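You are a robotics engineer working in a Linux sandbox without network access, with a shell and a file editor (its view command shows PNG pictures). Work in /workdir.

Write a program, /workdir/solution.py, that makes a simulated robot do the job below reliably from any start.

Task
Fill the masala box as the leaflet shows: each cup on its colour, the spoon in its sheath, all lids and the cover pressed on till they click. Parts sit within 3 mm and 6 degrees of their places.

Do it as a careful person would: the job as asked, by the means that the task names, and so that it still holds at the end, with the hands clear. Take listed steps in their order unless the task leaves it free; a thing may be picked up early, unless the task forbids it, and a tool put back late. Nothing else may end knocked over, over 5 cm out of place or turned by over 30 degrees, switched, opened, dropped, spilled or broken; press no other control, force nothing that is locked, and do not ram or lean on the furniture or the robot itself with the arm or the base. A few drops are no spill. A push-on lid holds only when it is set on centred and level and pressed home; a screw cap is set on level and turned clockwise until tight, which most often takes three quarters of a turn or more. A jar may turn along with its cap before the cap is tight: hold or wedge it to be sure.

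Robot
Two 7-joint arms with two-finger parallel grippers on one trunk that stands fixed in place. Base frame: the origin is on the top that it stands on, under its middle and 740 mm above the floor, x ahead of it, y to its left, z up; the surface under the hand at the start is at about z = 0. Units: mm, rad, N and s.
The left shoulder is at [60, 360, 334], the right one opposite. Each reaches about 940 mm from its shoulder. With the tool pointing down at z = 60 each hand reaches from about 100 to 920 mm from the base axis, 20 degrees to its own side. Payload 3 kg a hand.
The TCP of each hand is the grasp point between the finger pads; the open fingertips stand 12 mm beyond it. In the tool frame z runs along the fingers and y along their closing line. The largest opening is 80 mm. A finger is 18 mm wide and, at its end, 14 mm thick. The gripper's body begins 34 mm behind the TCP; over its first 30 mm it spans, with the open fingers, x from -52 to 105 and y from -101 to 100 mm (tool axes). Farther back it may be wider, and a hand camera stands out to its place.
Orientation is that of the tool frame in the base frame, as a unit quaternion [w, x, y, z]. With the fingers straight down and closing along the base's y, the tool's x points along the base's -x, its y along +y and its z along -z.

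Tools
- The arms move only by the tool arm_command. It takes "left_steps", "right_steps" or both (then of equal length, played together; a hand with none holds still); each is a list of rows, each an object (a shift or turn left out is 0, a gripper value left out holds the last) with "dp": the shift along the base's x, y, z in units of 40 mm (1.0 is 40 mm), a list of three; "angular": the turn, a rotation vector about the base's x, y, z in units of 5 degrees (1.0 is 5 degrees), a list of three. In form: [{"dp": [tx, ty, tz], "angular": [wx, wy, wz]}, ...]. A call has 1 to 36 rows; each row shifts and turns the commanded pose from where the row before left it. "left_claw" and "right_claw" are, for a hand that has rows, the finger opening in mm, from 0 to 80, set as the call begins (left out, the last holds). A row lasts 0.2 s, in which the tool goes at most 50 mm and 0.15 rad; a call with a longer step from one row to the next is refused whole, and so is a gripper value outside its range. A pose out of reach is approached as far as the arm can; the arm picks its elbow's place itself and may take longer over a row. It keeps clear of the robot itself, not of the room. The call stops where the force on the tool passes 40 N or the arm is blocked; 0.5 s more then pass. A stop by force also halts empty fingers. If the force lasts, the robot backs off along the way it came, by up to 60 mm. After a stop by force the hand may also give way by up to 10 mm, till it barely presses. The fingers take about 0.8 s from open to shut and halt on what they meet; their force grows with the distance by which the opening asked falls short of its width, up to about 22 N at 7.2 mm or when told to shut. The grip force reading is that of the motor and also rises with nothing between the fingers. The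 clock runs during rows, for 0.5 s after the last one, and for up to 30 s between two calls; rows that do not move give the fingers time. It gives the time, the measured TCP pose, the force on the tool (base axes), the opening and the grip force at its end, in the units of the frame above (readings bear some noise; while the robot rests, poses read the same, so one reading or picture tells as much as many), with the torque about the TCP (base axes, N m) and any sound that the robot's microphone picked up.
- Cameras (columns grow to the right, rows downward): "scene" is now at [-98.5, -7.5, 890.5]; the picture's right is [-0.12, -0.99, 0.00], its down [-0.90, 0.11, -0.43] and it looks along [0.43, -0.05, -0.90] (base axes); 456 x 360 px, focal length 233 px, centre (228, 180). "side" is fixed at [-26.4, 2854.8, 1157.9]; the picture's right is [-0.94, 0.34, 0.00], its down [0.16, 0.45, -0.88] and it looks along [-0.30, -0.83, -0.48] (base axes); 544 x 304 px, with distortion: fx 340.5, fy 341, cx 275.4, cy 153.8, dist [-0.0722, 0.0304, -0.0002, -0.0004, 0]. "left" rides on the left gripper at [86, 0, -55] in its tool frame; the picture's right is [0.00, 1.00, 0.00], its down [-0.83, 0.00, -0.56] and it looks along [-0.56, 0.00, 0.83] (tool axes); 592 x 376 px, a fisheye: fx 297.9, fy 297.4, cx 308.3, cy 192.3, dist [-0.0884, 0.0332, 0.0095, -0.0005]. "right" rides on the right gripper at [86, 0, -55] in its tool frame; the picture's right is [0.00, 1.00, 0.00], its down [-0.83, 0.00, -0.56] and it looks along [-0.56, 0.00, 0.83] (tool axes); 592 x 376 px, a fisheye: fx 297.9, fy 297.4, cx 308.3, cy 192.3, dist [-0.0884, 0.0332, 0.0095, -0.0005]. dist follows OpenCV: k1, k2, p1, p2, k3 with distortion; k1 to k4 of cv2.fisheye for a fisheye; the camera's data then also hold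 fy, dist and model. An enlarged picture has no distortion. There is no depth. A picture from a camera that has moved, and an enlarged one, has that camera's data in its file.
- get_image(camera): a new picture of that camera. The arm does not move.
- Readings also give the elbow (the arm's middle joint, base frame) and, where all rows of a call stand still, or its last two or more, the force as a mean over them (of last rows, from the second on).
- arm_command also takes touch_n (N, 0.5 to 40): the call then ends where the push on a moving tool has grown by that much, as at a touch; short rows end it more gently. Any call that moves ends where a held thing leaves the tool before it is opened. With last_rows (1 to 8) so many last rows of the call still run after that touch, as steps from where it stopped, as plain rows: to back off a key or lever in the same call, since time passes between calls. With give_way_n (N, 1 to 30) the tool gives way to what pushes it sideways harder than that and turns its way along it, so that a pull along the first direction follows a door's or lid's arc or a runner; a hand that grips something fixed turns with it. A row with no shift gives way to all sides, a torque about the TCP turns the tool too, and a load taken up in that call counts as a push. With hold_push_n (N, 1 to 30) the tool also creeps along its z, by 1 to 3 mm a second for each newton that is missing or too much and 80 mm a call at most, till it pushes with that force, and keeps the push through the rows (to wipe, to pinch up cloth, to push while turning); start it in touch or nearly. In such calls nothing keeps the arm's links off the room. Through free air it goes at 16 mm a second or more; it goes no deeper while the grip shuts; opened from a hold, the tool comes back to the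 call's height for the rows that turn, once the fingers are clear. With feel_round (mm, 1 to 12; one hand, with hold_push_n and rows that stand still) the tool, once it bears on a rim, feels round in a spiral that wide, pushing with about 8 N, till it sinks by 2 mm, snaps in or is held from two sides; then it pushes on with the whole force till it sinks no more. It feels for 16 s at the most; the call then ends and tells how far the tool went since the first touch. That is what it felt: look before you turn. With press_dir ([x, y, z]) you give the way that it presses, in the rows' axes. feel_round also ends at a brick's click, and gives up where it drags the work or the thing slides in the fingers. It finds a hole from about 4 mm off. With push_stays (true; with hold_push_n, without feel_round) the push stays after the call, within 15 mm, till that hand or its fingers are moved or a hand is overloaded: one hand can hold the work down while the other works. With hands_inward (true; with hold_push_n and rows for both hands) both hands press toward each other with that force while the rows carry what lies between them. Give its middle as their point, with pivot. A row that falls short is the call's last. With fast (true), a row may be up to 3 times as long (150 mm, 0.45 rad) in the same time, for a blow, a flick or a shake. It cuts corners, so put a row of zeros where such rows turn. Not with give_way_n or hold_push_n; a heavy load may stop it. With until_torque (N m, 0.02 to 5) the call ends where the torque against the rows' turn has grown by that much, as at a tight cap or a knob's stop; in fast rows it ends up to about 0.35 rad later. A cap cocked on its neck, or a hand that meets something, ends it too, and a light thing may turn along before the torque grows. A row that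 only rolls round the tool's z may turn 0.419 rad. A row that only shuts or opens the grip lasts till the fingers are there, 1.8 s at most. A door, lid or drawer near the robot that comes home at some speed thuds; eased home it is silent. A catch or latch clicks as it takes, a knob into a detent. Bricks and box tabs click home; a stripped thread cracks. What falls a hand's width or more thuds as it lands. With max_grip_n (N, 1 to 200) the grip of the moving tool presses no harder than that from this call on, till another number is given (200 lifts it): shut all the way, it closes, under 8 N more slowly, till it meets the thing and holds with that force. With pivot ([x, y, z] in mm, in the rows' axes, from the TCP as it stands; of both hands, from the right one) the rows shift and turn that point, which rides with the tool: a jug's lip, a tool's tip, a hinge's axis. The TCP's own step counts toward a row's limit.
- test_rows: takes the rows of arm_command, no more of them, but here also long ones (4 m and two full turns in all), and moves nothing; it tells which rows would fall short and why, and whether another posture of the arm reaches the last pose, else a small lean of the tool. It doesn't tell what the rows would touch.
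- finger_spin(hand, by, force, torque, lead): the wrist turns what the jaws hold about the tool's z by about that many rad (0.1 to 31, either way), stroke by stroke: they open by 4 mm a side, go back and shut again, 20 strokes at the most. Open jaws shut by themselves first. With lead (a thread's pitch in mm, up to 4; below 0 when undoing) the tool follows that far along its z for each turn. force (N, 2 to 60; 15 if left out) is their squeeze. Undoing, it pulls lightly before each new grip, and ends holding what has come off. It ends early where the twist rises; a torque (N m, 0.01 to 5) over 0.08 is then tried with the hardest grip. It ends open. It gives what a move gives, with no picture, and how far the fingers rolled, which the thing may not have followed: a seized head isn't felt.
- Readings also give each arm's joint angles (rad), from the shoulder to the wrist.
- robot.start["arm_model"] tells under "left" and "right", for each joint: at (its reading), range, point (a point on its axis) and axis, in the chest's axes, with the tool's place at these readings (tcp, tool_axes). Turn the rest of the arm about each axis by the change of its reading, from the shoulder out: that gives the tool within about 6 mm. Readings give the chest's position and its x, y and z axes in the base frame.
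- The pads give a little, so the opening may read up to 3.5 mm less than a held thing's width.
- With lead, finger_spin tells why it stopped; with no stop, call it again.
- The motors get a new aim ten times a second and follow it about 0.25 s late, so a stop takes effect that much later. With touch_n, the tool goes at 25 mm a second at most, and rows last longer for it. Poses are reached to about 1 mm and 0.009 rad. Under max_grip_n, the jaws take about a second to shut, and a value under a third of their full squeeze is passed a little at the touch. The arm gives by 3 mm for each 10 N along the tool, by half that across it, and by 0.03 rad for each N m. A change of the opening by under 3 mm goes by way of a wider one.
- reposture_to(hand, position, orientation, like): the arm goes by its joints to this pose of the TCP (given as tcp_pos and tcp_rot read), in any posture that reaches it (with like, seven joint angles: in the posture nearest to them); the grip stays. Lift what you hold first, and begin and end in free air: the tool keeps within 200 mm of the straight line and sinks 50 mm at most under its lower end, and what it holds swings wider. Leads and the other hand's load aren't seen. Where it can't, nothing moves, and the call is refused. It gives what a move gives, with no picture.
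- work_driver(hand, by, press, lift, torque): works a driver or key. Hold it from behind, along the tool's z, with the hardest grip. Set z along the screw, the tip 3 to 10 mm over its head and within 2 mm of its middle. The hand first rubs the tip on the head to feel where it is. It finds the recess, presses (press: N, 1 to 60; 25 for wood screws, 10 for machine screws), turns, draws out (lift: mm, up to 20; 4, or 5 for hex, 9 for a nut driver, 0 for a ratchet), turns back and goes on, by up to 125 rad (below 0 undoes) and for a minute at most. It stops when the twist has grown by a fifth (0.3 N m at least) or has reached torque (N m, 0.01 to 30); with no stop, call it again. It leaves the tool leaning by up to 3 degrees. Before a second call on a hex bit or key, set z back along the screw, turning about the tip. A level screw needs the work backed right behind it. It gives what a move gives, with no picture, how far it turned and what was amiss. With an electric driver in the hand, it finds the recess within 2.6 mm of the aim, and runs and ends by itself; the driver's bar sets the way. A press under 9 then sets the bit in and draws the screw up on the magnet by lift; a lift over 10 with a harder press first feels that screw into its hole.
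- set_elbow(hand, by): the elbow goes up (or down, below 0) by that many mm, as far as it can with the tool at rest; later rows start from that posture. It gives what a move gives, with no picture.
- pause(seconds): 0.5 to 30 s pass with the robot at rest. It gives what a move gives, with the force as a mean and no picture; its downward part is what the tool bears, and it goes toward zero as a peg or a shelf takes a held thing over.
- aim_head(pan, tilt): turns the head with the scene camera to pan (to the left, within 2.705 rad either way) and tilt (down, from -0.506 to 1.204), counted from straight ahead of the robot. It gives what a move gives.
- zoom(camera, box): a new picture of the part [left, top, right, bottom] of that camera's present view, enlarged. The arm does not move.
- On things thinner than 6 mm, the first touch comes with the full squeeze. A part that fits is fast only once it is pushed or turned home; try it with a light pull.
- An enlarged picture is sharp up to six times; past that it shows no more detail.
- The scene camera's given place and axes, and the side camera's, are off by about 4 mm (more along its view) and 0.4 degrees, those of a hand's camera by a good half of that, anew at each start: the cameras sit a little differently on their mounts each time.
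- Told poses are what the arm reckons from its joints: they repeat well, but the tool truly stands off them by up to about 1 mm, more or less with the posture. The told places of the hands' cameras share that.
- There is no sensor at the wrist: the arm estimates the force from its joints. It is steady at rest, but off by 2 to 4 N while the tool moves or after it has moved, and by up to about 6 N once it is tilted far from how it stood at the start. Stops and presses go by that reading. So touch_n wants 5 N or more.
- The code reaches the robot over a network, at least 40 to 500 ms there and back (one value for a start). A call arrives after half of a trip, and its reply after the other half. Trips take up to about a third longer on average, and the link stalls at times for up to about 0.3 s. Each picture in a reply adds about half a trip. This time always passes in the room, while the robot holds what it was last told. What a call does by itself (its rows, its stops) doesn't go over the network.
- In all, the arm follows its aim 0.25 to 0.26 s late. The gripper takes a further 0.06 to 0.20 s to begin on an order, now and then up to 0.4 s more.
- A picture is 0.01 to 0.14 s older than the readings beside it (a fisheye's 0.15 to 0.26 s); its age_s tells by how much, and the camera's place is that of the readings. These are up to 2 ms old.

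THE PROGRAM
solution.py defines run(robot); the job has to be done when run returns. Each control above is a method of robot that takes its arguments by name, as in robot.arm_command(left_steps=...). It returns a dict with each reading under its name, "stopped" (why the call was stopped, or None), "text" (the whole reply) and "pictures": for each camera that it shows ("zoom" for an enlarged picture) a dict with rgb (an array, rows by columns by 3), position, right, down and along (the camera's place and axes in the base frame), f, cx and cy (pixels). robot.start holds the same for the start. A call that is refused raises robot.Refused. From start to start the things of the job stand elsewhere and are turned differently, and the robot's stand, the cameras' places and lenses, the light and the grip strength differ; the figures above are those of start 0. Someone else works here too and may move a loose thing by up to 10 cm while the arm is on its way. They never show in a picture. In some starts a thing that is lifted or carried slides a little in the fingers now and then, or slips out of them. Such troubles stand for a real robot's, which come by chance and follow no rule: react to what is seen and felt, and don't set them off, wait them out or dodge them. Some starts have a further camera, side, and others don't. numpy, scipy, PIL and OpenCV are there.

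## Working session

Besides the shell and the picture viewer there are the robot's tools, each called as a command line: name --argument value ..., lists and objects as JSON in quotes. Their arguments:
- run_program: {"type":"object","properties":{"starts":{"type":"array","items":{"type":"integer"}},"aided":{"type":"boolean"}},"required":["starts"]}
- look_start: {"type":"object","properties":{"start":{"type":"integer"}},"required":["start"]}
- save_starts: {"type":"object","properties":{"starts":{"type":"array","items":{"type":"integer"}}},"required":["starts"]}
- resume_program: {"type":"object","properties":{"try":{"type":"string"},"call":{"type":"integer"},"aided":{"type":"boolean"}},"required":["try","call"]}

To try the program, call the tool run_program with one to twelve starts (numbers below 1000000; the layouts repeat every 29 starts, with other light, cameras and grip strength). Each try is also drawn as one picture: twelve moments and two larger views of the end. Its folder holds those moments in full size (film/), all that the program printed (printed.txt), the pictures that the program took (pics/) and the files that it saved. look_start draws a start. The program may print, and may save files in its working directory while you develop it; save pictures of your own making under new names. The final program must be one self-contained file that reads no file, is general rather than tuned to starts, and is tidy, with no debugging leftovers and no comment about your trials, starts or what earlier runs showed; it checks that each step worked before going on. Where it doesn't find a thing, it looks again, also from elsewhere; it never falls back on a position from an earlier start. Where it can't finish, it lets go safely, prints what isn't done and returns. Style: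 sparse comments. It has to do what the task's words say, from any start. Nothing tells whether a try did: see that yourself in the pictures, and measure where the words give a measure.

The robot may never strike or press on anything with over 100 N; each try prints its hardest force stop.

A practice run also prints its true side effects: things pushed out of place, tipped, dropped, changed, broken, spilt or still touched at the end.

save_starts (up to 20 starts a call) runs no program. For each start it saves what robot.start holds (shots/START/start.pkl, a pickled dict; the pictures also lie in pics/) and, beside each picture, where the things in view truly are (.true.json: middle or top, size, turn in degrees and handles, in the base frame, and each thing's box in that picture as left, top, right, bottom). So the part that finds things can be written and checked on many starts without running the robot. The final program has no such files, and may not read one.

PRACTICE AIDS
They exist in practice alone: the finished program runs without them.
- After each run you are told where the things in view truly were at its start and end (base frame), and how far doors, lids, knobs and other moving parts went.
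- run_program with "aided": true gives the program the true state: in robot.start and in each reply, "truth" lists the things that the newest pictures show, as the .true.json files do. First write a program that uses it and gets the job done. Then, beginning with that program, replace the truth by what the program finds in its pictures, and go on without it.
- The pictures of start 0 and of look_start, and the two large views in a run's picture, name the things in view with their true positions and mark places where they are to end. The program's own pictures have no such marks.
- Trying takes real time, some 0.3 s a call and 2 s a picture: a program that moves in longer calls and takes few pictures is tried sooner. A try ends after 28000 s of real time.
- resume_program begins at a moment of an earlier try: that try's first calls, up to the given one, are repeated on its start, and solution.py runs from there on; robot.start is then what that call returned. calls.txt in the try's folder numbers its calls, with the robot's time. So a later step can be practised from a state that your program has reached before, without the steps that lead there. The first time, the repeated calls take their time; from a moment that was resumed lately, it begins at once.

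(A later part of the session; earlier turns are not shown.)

View /workdir/dev/a.png

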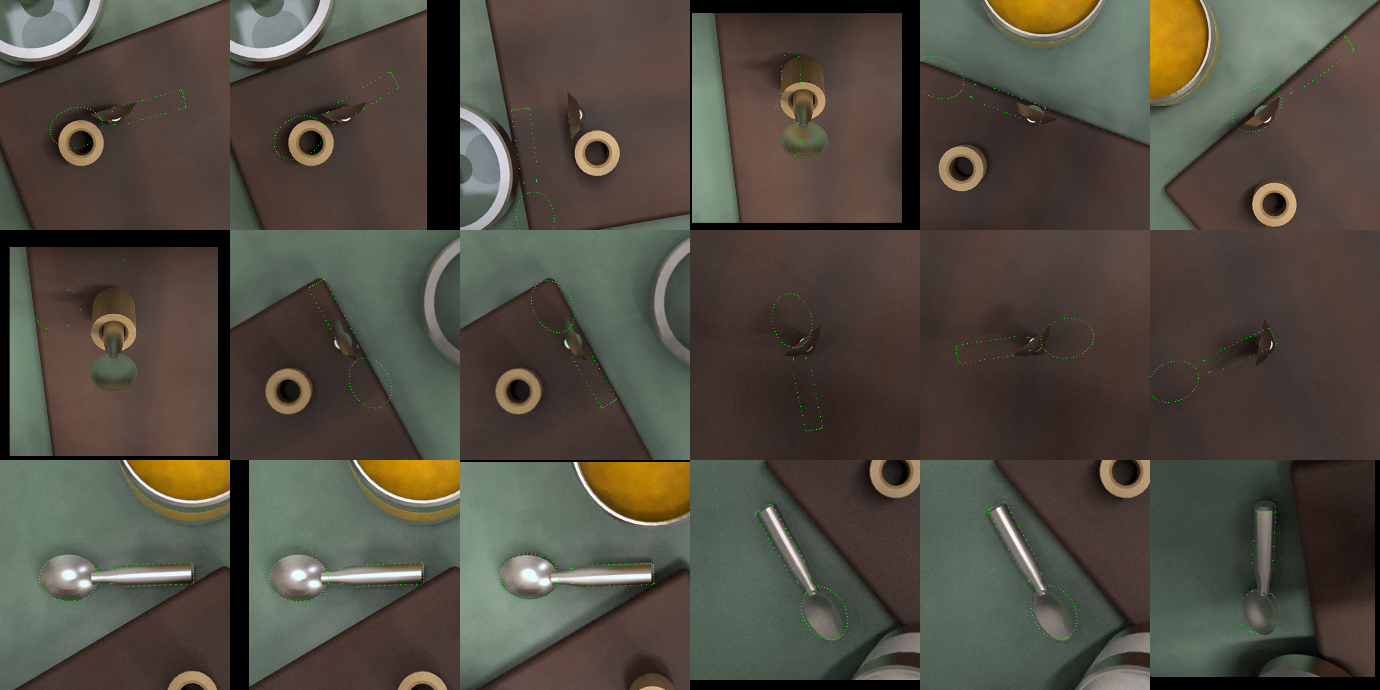

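```bash
cd /workdir; ls; ls dev; wc -l dev/src/*; cat dev/build.sh; diff -r dev/src dev/src_v9_nospoon | head -400
```

```text
dev
pics
runs
shots
solution.py
start0
a.png
b.png
build.sh
calls_2007.txt
calls_2008.txt
collect.py
core.py
ctx.sh
data.py
debug.py
drop_data.py
drops.py
e1.py
e2.py
e3.py
e4.py
e5.py
e6.py
geo0.py
good_021.py
inject.py
inject_spoon.py
kin0.py
kin1.py
lib0.py
mont.py
o1.txt
o2.txt
plain_026.py
probe.pkl
probe.py
probe2.py
probe3.py
rec.sh
rep.sh
rooms.pkl
seq.py
sheet.py
sheet0.png
sheet1.png
shots.py
show.py
spoons.pkl
src
src_v1
src_v2
src_v3
src_v4
src_v5
src_v6
src_v7
src_v8_spoon
src_v9_nospoon
sub.py
t1.py
t10.py
t11.py
t12.py
t13.py
t14.py
t15.py
t16.py
t17.py
t18.py
t19.py
t2.py
t20.py
t21.py
t22.py
t23.py
t24.py
t25.py
t26.py
t27.py
t28.py
t29.py
t3.py
t30.py
t31.py
t32.py
t33.py
t34.py
t35.py
t36.py
t37.py
t38.py
t39.py
t4.py
t40.py
t41.py
t42.py
t43.py
t44.py
t45.py
t46.py
t47.py
t48.py
t49.py
t5.py
t50.py
t51.py
t52.py
t53.py
t54.py
t55.py
t56.py
t57.py
t58.py
t59.py
t6.py
t60.py
t61.py
t62.py
t63.py
t64.py
t65.py
t66.py
t67.py
t68.py
t69.py
t7.py
t70.py
t71.py
t72.py
t73.py
t74.py
t8.py
t9.py
   96 dev/src/00_head.py
   91 dev/src/10_view.py
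  110 dev/src/20_world.py
  118 dev/src/22_fit.py
  250 dev/src/24_find.py
   67 dev/src/25_fallen.py
   18 dev/src/26_mount.py
   96 dev/src/30_arm.py
  269 dev/src/40_rig.py
   77 dev/src/50_eyes.py
  100 dev/src/55_grips.py
  565 dev/src/60_job.py
 1857 total
#!/bin/bash
# build.sh [debug [extra.py]]
cd /workdir
python - "$@" <<'P'
import glob,sys
parts=[open(f).read().strip('\n') for f in sorted(glob.glob('dev/src/*.py'))]
s='\n\n\n'.join(parts)+'\n'
if len(sys.argv)>1: s+=open('dev/debug.py').read()
for f in sys.argv[2:]: s+='\n'+open(f).read()
open('solution.py','w').write(s); compile(s,'solution.py','exec'); print(len(s.split('\n')),'lines')
P
diff -r dev/src/00_head.py dev/src_v9_nospoon/00_head.py
8c8
< from itertools import islice, product
---
> from itertools import islice
diff -r dev/src/22_fit.py dev/src_v9_nospoon/22_fit.py
52,53d51
<     "spoon": np.vstack([raised(bowl_rim(48), [1, 0, 0]), flanks(3.8, 1, 25, 13), flanks(2.7, 30.5, 31.5, 3),
<                         circle(3.7, 0.3, 24, OUT)]),
diff -r dev/src/25_fallen.py dev/src_v9_nospoon/25_fallen.py
3,4c3
< FALLEN_TILTS = {"lid": (0, 35, 70, 120, 150, 180), "capped": (0, 40, 85, 150), "cup": (0,), "cover": (0, 15, 30),
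<                 "spoon": (0, -90)}
---
> FALLEN_TILTS = {"lid": (0, 35, 70, 120, 150, 180), "capped": (0, 40, 85, 150), "cup": (0,), "cover": (0, 15, 30)}
36c35
<     axes = rot(2, RANDOM.uniform(-np.pi, np.pi, count)) @ rot(1, np.radians(RANDOM.normal(tilt, 5 * (kind != "spoon"), count)))
---
>     axes = rot(2, RANDOM.uniform(-np.pi, np.pi, count)) @ rot(1, np.radians(RANDOM.normal(tilt, 5, count)))
39c38
<     pos[:, 2] = floor[2] + 4 * bool(tilt) if kind == "spoon" else under - np.min(axes[:, 2] @ Thing(kind, 0 * UP).hull().T, 1)
---
>     pos[:, 2] = under - np.min(axes[:, 2] @ Thing(kind, 0 * UP).hull().T, 1)
43,50d41
< def fit_rolled(view, spoon, leeway, roll):
<     """Fits a spoon that has rolled by so much; one that lies is told as if it had not."""
<     shape = ALL_ROUND["spoon"]
<     found = fit(view, replace(spoon, axes=spoon.axes @ rot(2, roll)), leeway * np.array([1, 1, 0, 0, 0, 0.04]), shape, starts=8)
<     score = min(agreement(view, part, found) for part in np.split(shape, [48]))
<     return replace(found, axes=found.axes @ rot(2, -roll * (spoon.tilt > 1)), score=score)
< 
< 
52,53d42
<     if thing.kind == "spoon":
<         return max((fit_rolled(view, thing, leeway, roll) for roll in (-0.9, -0.6, 0, 0.6, 0.9)), key=lambda t: t.score)
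diff -r dev/src/55_grips.py dev/src_v9_nospoon/55_grips.py
7d6
< HANDLE_GRIP = (16, 7, 200)
11,17d9
< def handle_hold(pitch, height):
<     """A lying spoon in the tool's axes, with the fingertips just clear of the floor."""
<     c, s = np.cos(np.radians(pitch)), abs(np.sin(np.radians(pitch)))
<     tcp = np.array([12 * s + 9 * abs(c) - 3, 0, height + 12 * c])
<     return Thing("spoon", np.zeros(3)).seen_from(tcp, tool_down(np.pi * (pitch < 0), np.radians(pitch)))
< 
< 
21,23d12
<     if kind == "spoon" and awkward:
<         return ([(handle_hold(pitch, 19), 0) for pitch in (-42, 62)]
<                 + [(handle_hold(pitch, height), 6) for pitch in (90, -90, 73, -70, 107, -110) for height in (18, 6)])
46,47d34
<     if hold.kind == "spoon" and abs(pitch_of(hold)) > 30:
<         return HANDLE_GRIP
85c72
<         if self.on.kind == "spot" and hold.kind != "spoon":
---
>         if self.on.kind == "spot":
diff -r dev/src/60_job.py dev/src_v9_nospoon/60_job.py
101a102,104
>         if thing.fallen:
>             found = fit_fallen(view, thing, 4, 40)
>             return found if found.score > 0.33 else None
106,108d108
<         if thing.fallen:
<             found = fit_fallen(view, thing, 4, 40)
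<             return found if found.score > 0.3 else None
136c136
<         if arm.load and grip_for(arm.load) is not HANDLE_GRIP:
---
>         if arm.load:
181,182c181
<         found = [replace(thing, score=thing.score - apart(thing.pos, dropped.pos) / 3000) for thing in found]
<         return max((thing for thing in found if thing.score > 0.31), key=lambda t: t.score, default=None)
---
>         return max((thing for thing in found if thing.score > 0.33), key=lambda t: t.score, default=None)
310c309
<         self.rig.grip(arm, np.clip(arm.opening + 10, 26, 80))
---
>         self.rig.grip(arm, min(arm.opening + 10, 80))
314,323d312
<     def spoon_berths(self, arm):
<         """The holder; for a spoon that is held by its handle also free places where it can be taken at a slant."""
<         holder, lay = self.one("holder"), grip_for(arm.load) is HANDLE_GRIP
<         for yaw in YAWS[np.argsort(np.abs(YAWS))]:
<             yield Berth(replace(holder, axes=rot(2, yaw)), 12 * UP * lay, 32, pitches=(-50, 66))
<         for spot, axes in product(islice(self.free_spots(33), 4 * lay), rot(2, YAWS) @ rot(1, -np.pi / 2)):
<             bed = Berth(Thing("spot", spot.pos + 4 * UP - 29 * axes[:, 2], axes, fallen=True))
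<             if min(self.effort(arm, hold, bed) for hold, cost in holds("spoon", True) if not cost) < 5:
<                 yield bed
< 
327c316,317
<             berths = self.spoon_berths(arm)
---
>             holder = self.one("holder")
>             berths = (Berth(replace(holder, axes=rot(2, yaw)), lift=32) for yaw in YAWS[np.argsort(np.abs(YAWS))])
337c327
<             if self.lower(arm, way, BOARD_TOP + 2) < (3 if berth.on.kind == "holder" else BOARD_TOP + 3):
---
>             if self.lower(arm, way, BOARD_TOP + 2) < BOARD_TOP + 3:
365,374d354
<     def stand_up(self, thing):
<         """Moves a fallen thing to a free place; where it is hemmed in, its nearest neighbour instead."""
<         if any(self.choose([thing], lambda arm, hold: 0, awkward)[0] for awkward in (False, True)):
<             return self.shift([thing])
<         near = [t for t in self.room.things if t.kind in ("cup", "lid") and not t.fallen and apart(t.pos, thing.at(20)) < 130]
<         if not near or thing.score < 0.4:
<             raise NoWay(f"the {thing.kind} is out of reach")
<         self.shift([min(near, key=lambda t: apart(t.pos, thing.at(20)))])
<         self.rig.dropped = self.rig.dropped or thing
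< 
379,381c359,361
<         self.room.things += [thing.carried(box.pos, box.axes) for thing in inside]
<         for _ in range(8):
<             self.room.things = [thing for thing in self.room.things if not thing.fallen]
---
>         known = self.room.things + [thing.carried(box.pos, box.axes) for thing in inside]
>         for _ in range(6 if self.rig.dropped.kind in FALLEN_TILTS else 0):
>             self.room.things = [thing for thing in known if not thing.fallen]
384c364
<                 if thing and thing.kind != "spoon" and self.stands_free(thing):
---
>                 if thing and self.stands_free(thing):
388c368
<                     self.stand_up(thing)
---
>                     self.shift([thing])
467,472c447
<         try:
<             arm = self.fetch([self.one("spoon")], partial(self.effort, berth=berth))
<         except Trouble:
<             # A spoon that is not in its holder may lie beside it.
<             self.rig.dropped = self.rig.dropped or replace(self.one("holder"), kind="spoon")
<             raise
---
>         arm = self.fetch([self.one("spoon")], partial(self.effort, berth=berth))
```

```bash
cd /workdir/dev/src; cat 00_head.py 10_view.py 20_world.py 22_fit.py
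```

```text
"""Fills the masala box: spoon into its sheath, each cup capped and set on its colour, cover on.

Units are mm, rad and N, in the robot's base frame.
"""
from copy import copy
from dataclasses import dataclass, field, replace
from functools import partial
from itertools import islice, product

import cv2
import numpy as np
from scipy.optimize import linear_sum_assignment
from scipy.sparse.csgraph import dijkstra
from scipy.spatial.transform import Rotation

UP = np.array([0.0, 0.0, 1.0])
DOWN = np.diag([-1.0, 1.0, -1.0])
YAWS = np.radians(np.arange(-180, 180, 20))
RANDOM = np.random.default_rng(0)


class Trouble(Exception):
    """A step did not work; it may be tried again after a new look."""


class NoWay(Trouble):
    """An arm cannot get to where it is wanted."""


class Lost(Trouble):
    """It is not known where a thing is."""


class Slipped(Lost):
    """A thing has fallen out of the fingers."""


class Missing(Lost):
    """A look over the whole table did not show a thing."""


# ---------------------------------------------------------------- geometry

def unit(v):
    return v / np.linalg.norm(v, axis=-1, keepdims=True)


def wrap(angle):
    return (angle + np.pi) % (2 * np.pi) - np.pi


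def turn(vector):
    return Rotation.from_rotvec(vector).as_matrix()


def rot(axis, angle):
    """Rotation(s) about the x (0), y (1) or z (2) axis."""
    angle = np.asarray(angle, float)
    m = np.zeros(angle.shape + (3, 3))
    i, j = (axis + 1) % 3, (axis + 2) % 3
    m[..., axis, axis] = 1
    m[..., i, i] = m[..., j, j] = np.cos(angle)
    m[..., j, i] = np.sin(angle)
    m[..., i, j] = -np.sin(angle)
    return m


def between(a, b):
    return np.arccos(np.clip(np.sum(unit(a) * unit(b), -1), -1, 1))


def swing(a, b):
    """The smallest rotation that takes one direction to another."""
    about = np.cross(a, b)
    return turn(about / (np.linalg.norm(about) + 1e-12) * between(a, b))


def tool_down(yaw, pitch=0.0):
    """Fingers down; a pitch above 0 raises the camera and turns its view downward."""
    return rot(2, yaw) @ rot(1, pitch) @ DOWN


def apart(a, b):
    return np.linalg.norm((np.asarray(a) - b)[..., :2], axis=-1)


def place(points, origin, axes):
    """Points of a body (k, 3) at one or many poses."""
    return origin[..., None, :] + points @ np.swapaxes(axes, -1, -2)


def ring(radius, height, count):
    a = np.arange(count) * 2 * np.pi / count
    return np.stack([radius * np.cos(a), radius * np.sin(a), np.full(count, float(height))], -1)


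# ---------------------------------------------------------------- pictures

class Lens:
    """A camera at one place."""

    def __init__(self, picture, origin, axes):
        self.origin, self.axes = origin, axes
        self.size = np.array(picture["rgb"].shape[1::-1])
        self.focal = np.array([picture["f"], picture.get("fy", picture["f"])])
        self.centre = np.array([picture["cx"], picture["cy"]]) - 0.5
        self.fisheye = picture["dist"] if picture.get("model") == "fisheye" else None

    def project(self, points):
        local = (points - self.origin) @ self.axes
        across, depth = local[..., :2], local[..., 2:]
        if self.fisheye is None:
            return self.centre + self.focal * across / np.maximum(depth, 1)
        radius = np.linalg.norm(across, axis=-1, keepdims=True) + 1e-9
        angle = np.arctan2(radius, depth)
        return self.centre + self.focal * across / radius * angle * np.polyval([*self.fisheye[::-1], 1], angle ** 2)

    def pixel(self, point):
        """The size of a pixel at this point."""
        return np.linalg.norm(point - self.origin) / self.focal[0]


class View(Lens):
    """A picture, its edges, and the part of it that is clear of the hand."""

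    def __init__(self, picture, origin, axes):
        super().__init__(picture, origin, axes)
        self.rgb = picture["rgb"].astype(np.float32)
        self.clear = np.zeros(self.rgb.shape[:2], np.float32)
        self.clear[3:-3, 3:-3] = 1
        if self.fisheye is not None:
            rows, columns = np.indices(self.clear.shape)
            self.clear[np.hypot(columns - self.centre[0], rows - self.centre[1]) > 0.93 * self.focal[0]] = 0
        self.fields = {}

    def without(self, bodies):
        """The same view, less what these convex bodies hide."""
        view = copy(self)
        view.clear = self.clear.copy()
        for points in bodies:
            ahead = points[between(points - self.origin, self.axes[:, 2]) < 1.3]
            if len(ahead) > 2:
                cv2.fillConvexPoly(view.clear, cv2.convexHull(self.project(ahead).round().astype(np.int32)), 0)
        return view

    @staticmethod
    def sample(image, uv):
        if not uv.size:
            return np.zeros(uv.shape[:-1] + image.shape[2:], np.float32)
        flat = uv.reshape(-1, 2).astype(np.float32)
        grid = np.pad(flat, ((0, -len(flat) % 256), (0, 0))).reshape(-1, 256, 2)
        values = cv2.remap(image, grid, None, cv2.INTER_LINEAR).reshape(-1, *image.shape[2:])
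        return values[:len(flat)].reshape(uv.shape[:-1] + image.shape[2:])

    def colour(self, points):
        return self.sample(self.rgb, self.project(points))

    def shows(self, points):
        return self.sample(self.clear, self.project(points)) > 0.99

    def field(self, blur):
        if blur not in self.fields:
            if 0 not in self.fields:
                self.fields[0] = edge_field(self.rgb)
            self.fields[blur] = widened(self.fields[0], blur)
        return self.fields[blur]


def edge_field(rgb):
    """Thin edges, each as its doubled direction; all that are plain to see count alike."""
    smooth = cv2.GaussianBlur(rgb, None, 0.8)
    gx, gy = (cv2.Sobel(smooth, cv2.CV_32F, *order) / 8 for order in ((1, 0), (0, 1)))
    doubled = np.sum((gx + 1j * gy) ** 2, -1)
    strength = np.abs(doubled)
    normal = np.exp(0.5j * np.angle(doubled))
    rows, columns = np.indices(strength.shape)
    weight = strength / (strength + (0.025 * (smooth.mean(-1) + 40)) ** 2)
    for side in (1, -1):
        beside = np.dstack([columns + side * normal.real, rows + side * normal.imag]).astype(np.float32)
        weight[strength < cv2.remap(strength, beside, None, cv2.INTER_LINEAR)] = 0
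    return np.dstack([weight * (normal ** 2).real, weight * (normal ** 2).imag]).astype(np.float32)


def widened(edges, blur):
    return cv2.GaussianBlur(edges, None, blur) * np.float32(2.5 * blur)


# ---------------------------------------------------------------- the things

# Radius and height of the cylinder round each kind of thing.
SIZE = {"cup": (26.5, 37), "lid": (29.5, 24), "capped": (29.5, 54), "box": (100.5, 66),
        "cover": (105, 36), "spoon": (9, 58), "holder": (9, 20), "spot": (0, 0)}
WORK_AREA = ((40, 800), (-940, 620))
FLOOR_STEP = 5.0
BOARD_TOP = 12.0
LID_ON_CUP = 30.0
COVER_ON_BOX = 57.0
# The leaflet's order and seats, in the box's axes: x points at the sheath.
SEATS = {spice: rot(2, np.radians(angle)) @ [radius, 0, 4] for spice, radius, angle in (
    ("salt", 0, 0), ("chilli", 64, 30), ("pepper", 64, -30), ("cardamom", 64, 90), ("turmeric", 64, -90),
    ("fenugreek", 64, -150), ("coriander", 64, 150))}
SHEATH = np.array([85.8, 0.0, 4.0])
# Colours as log(red / green), log(green / blue), log(brightness).
SPICE_TINTS = {"salt": (0.03, 0.03, 5.3), "chilli": (1.12, 0.28, 4.9), "pepper": (0.1, 0.05, 3.6),
               "cardamom": (-0.18, 0.68, 4.75), "turmeric": (0.31, 1.75, 5.2), "fenugreek": (0.5, 0.96, 4.9),
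               "coriander": (0.31, 0.48, 4.8)}
LEAFLET_HEIGHT = 265.0
LEAFLET_NORMAL = unit(np.array([-LEAFLET_HEIGHT, 0.0, 147.0]))


@dataclass(eq=False)
class Thing:
    """A round thing, told by the middle of its foot and its axes."""
    kind: str
    pos: np.ndarray
    axes: np.ndarray = field(default_factory=lambda: np.eye(3))
    spice: str = None
    score: float = 0.0
    tint: np.ndarray = None
    fallen: bool = False

    @property
    def axis(self):
        return self.axes[:, 2]

    def at(self, height):
        return self.pos + height * self.axis

    @property
    def tilt(self):
        return between(self.axis, UP)

    def carried(self, origin, axes):
        """A thing given in these axes, as the base sees it."""
        return replace(self, pos=origin + axes @ self.pos, axes=axes @ self.axes)

    def seen_from(self, origin, axes):
        return replace(self, pos=(self.pos - origin) @ axes, axes=axes.T @ self.axes)

    def hull(self):
        radius, height = SIZE[self.kind]
        shoulder = height - {"lid": 14, "capped": 14, "cover": 24}.get(self.kind, 0)
        foot = 4.5 if self.kind == "spoon" else radius + 0.5
        return place(np.vstack([ring(foot, 0, 16), ring(radius + 0.5, shoulder, 16), ring(8, height, 8)]), self.pos, self.axes)

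    def gap(self, points, slim=False):
        """The distance to the thing; what is slim may reach into the box."""
        radius, height = SIZE[self.kind]
        d = points - self.pos
        h = d @ self.axis
        side = np.sqrt(np.maximum(np.sum(d * d, -1) - h * h, 0)) - radius
        if self.kind == "box" and slim:
            side = np.abs(side + 1) - 1
        gap = np.hypot(np.maximum(side, 0), np.maximum(h - height, 0))
        return gap + np.minimum(np.maximum(side, h - height), 0)


@dataclass
class Room:
    """What the arms have to keep clear of."""
    things: list = field(default_factory=list)
    back_wall: float = 670.0
    right_wall: float = -670.0
    leaflet: tuple = (480.0, -500.0, 250.0)
    floor: np.ndarray = None

    def gap(self, points, skip=(), slim=False):
        x, y, z = np.moveaxis(points, -1, 0)
        front, right, left = self.leaflet
        leaflet = np.max([(points - [front, 0, 0]) @ LEAFLET_NORMAL, right - y, y - left, z - LEAFLET_HEIGHT], 0)
        gap = np.min([leaflet, self.back_wall - x, y - self.right_wall], 0)
        low = z < 200
        for thing in self.things:
            if thing not in skip:
                gap[low] = np.minimum(gap[low], thing.gap(points[low], slim))
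        return gap

    def level(self, points):
        """The floor's height, smoothed across the edges of boards."""
        if self.floor is None:
            return BOARD_TOP
        cell = ((points[..., :2] - self.floor[0, 0, :2]) / FLOOR_STEP).astype(int)
        cell = np.clip(cell, 0, np.array(self.floor.shape[:2]) - 1)
        return self.floor[cell[..., 0], cell[..., 1], 2]

    def above_floor(self, points):
        """The height over the table where no board is near, else over a board."""
        return points[..., 2] - np.minimum(3 * self.level(points), BOARD_TOP)

    def under(self, points):
        """The points of the table or boards under these."""
        return points * [1, 1, 0] + np.multiply.outer(self.level(points) > BOARD_TOP / 2, BOARD_TOP * UP)

    def all(self, kind):
        return [t for t in self.things if t.kind == kind]


# ---------------------------------------------------------------- fitting shapes to pictures

# A shape has rows of point, tangent, the normals of two faces that meet there (none: always seen), and girth.
TOP, OUT, UNDER, IN = np.radians([90, 0, -90, 180])


def circle(radius, height, count, *faces):
    out = ring(1, 0, count)
    normals = [np.cos(face) * out + np.sin(face) * UP for face in (2 * faces)[:2]] or [0 * out] * 2
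    return np.hstack([ring(radius, height, count), np.cross(UP, out), *normals, np.zeros((count, 1))])


def flanks(radius, low, high, count):
    """The two sides of a cylinder, wherever the camera sees them."""
    return np.array([np.r_[height * UP, UP, np.zeros(6), side * radius]
                     for side in (1, -1) for height in np.linspace(low, high, count)])


def bowl_rim(count=32):
    """The upright oval of the spoon's bowl, which is open toward -x."""
    c, s, _ = ring(1, 0, count).T
    return np.stack([0 * c - 2, 8.3 * c, 47 + 11.2 * s, 0 * c, -8.3 * s, 11.2 * c] + [0 * c] * 7, 1)


def raised(shape, offset):
    return shape + np.r_[offset, np.zeros(10)]


LID_TOP = np.vstack([circle(24.65, 10, 40, TOP), circle(28.67, 10, 24, TOP), circle(29.67, 8.6, 32, TOP, OUT),
                     circle(6.7, 23, 20, TOP, OUT)])
SHAPES = {
    "cup": np.vstack([circle(24.55, 37, 40), circle(26.42, 35.8, 40), circle(26.5, 26.4, 24, OUT),
                      circle(26.6, 11.5, 24, OUT), circle(24.6, 30, 20, IN)]),
    "lid": np.vstack([LID_TOP, circle(29.67, 0, 12, OUT), circle(26.9, 1.3, 8, IN)]),
    "capped": np.vstack([raised(LID_TOP, UP * LID_ON_CUP), circle(29.67, LID_ON_CUP, 12, OUT),
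                         circle(26.6, 11.5, 24, OUT), circle(26.3, 0.7, 24, OUT, UNDER),
                         circle(26.6, 26.4, 24, -0.7), flanks(26.6, 2, 18, 5), flanks(6.6, 44, 51, 3)]),
    "cover": np.vstack([circle(93.7, 12, 72), circle(102.3, 12, 36), circle(104.5, 9.3, 60), circle(13, 33, 16)]),
    "rim": np.vstack([circle(98.5, 66, 48), circle(100, 66, 60)]),
    "disc": circle(25.2, 0, 24),
    "sheath": np.vstack([circle(5, 23, 12), circle(8.7, 23, 12)]),
    "holder": np.vstack([circle(9, 20, 32), circle(6.1, 20, 16), circle(9, 0, 12, OUT)]),
    "bowl": bowl_rim(),
    "spoon": np.vstack([bowl_rim(), flanks(4, 1, 25, 13), circle(3.9, 0.3, 48, OUT)]),
}
ALL_ROUND = SHAPES | {
    "lid": np.vstack([SHAPES["lid"], circle(29.6, 0, 28, UNDER), circle(27.7, 0, 32, UNDER), circle(24.5, 8, 24, UNDER),
                      circle(6.7, 9, 10, UNDER), circle(4.7, 7, 10, UNDER)]),
    "capped": np.vstack([raised(LID_TOP, UP * LID_ON_CUP), circle(29.67, LID_ON_CUP, 16, OUT), circle(26.6, 26, 40, -0.3),
                         circle(26.6, 11, 40, OUT), circle(26.4, 2, 24, OUT, UNDER), circle(24.6, 0, 32, OUT, UNDER),
                         flanks(26.7, 3, 25, 8), flanks(29.67, 31, 38, 3), flanks(6.9, 44, 52, 4)]),
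    "spoon": np.vstack([raised(bowl_rim(48), [1, 0, 0]), flanks(3.8, 1, 25, 13), flanks(2.7, 30.5, 31.5, 3),
                        circle(3.7, 0.3, 24, OUT)]),
}


def outline(view, shape, pos, axes):
    """A shape's points, their normals across the line of sight, and how well each faces the camera."""
    points, along, *faces = (shape[:, k:k + 3] @ np.swapaxes(axes, -1, -2) for k in (0, 3, 6, 9))
    points, girth = points + pos[..., None, :], shape[:, 12]
    sight = unit(view.origin - points)
    across = np.cross(along, sight)
    facing = np.where(shape[:, 6:12].any(1), 6 * np.max(np.sum(sight * faces, -1), 0) - 0.6,
                      np.where(girth, 3 * np.linalg.norm(across, axis=-1) - 1, 1))
    return points + girth[:, None] * unit(across), unit(across), np.clip(facing, 0, 1)


def pull(view, points, across, blur):
    """For each point: how well it lies on an edge, how far off that edge is, and whether it is in view."""
    uv = view.project(points)
    step = view.project(points + across) - uv
    scale = np.linalg.norm(step, axis=-1)
    normal = step / scale[..., None]
    x, y = normal[..., 0], normal[..., 1]
    edge = view.sample(view.field(blur), uv + np.multiply.outer([-0.7 * blur, 0, 0.7 * blur], normal))
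    behind, here, ahead = np.maximum(edge[..., 0] * (x * x - y * y) + edge[..., 1] * 2 * x * y, 0)
    offset = 2.4 * blur * (ahead - behind) / (behind + here + ahead + 0.05) / scale
    return np.minimum(here, 1), offset, view.sample(view.clear, uv)


def agreement(view, shape, thing, blur=1.0):
    """The share of a shape that lies on edges; it counts less when most of it is out of view."""
    points, across, seen = outline(view, shape, thing.pos, thing.axes)
    match, _, clear = pull(view, points, across, blur)
    return np.sum(seen * clear * match, -1) / np.maximum(np.sum(seen * clear, -1), 0.4 * seen.sum(-1) + 1)


def fit(view, thing, leeway, shape=None, basis=np.eye(3), starts=40):
    """The best pose near a thing's. The leeway is three shifts and three turns along the basis."""
    shape = SHAPES[thing.kind] if shape is None else shape
    leeway, pixel = np.asarray(leeway, float), view.pixel(thing.pos)
    pivot = np.median(shape[:, 2])
    change = RANDOM.uniform(-0.8, 0.8, (starts, 6))
    change[::3, 3:5] = change[0] = 0
    coarse = int(np.clip(np.round(np.log2(leeway[:2].max() / pixel / 4)), 1, 4))
    for blur in 2.0 ** np.r_[coarse:0:-1, 1, 0]:
        for last in (False, False, False, True):
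            axes = turn(change[:, 3:] * leeway[3:] @ basis.T) @ thing.axes
            middle = thing.at(pivot) + change[:, :3] * leeway[:3] @ basis.T
            points, across, seen = outline(view, shape, middle - pivot * axes[..., 2], axes)
            match, offset, clear = pull(view, points, across, blur)
            shown = seen * clear
            if last:
                break
            slope = np.concatenate([across @ basis, np.cross(points - middle[:, None], across) @ basis], -1) * leeway
            weighted = np.swapaxes(slope * (shown * match)[..., None], 1, 2) / (blur * pixel) ** 2
            firmness = weighted @ slope + np.eye(6)
            change += np.linalg.solve(firmness, weighted @ offset[..., None] - change[..., None])[..., 0]
            change = np.clip(change, -1.2, 1.2)
        best = np.argsort(-np.sum(shown * (match - 0.3), 1))[:starts // 4]
        # Rims have several edges side by side: jolt the good poses by about that spacing.
        jolt = np.linalg.solve(np.swapaxes(np.linalg.cholesky(firmness[best]), 1, 2), RANDOM.normal(size=(len(best), 6, 3)))
        jolt *= 0.9 * np.sqrt(np.sum(shown * match, 1))[best, None, None] / (blur * pixel) / 2
        change = np.vstack([change[best], *(change[best] + np.moveaxis(np.clip(jolt, -0.7, 0.7), 2, 0))])
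    found = replace(thing, pos=middle[best[0]] - pivot * axes[best[0], :, 2], axes=axes[best[0]])
    return replace(found, score=agreement(view, shape, found))
```

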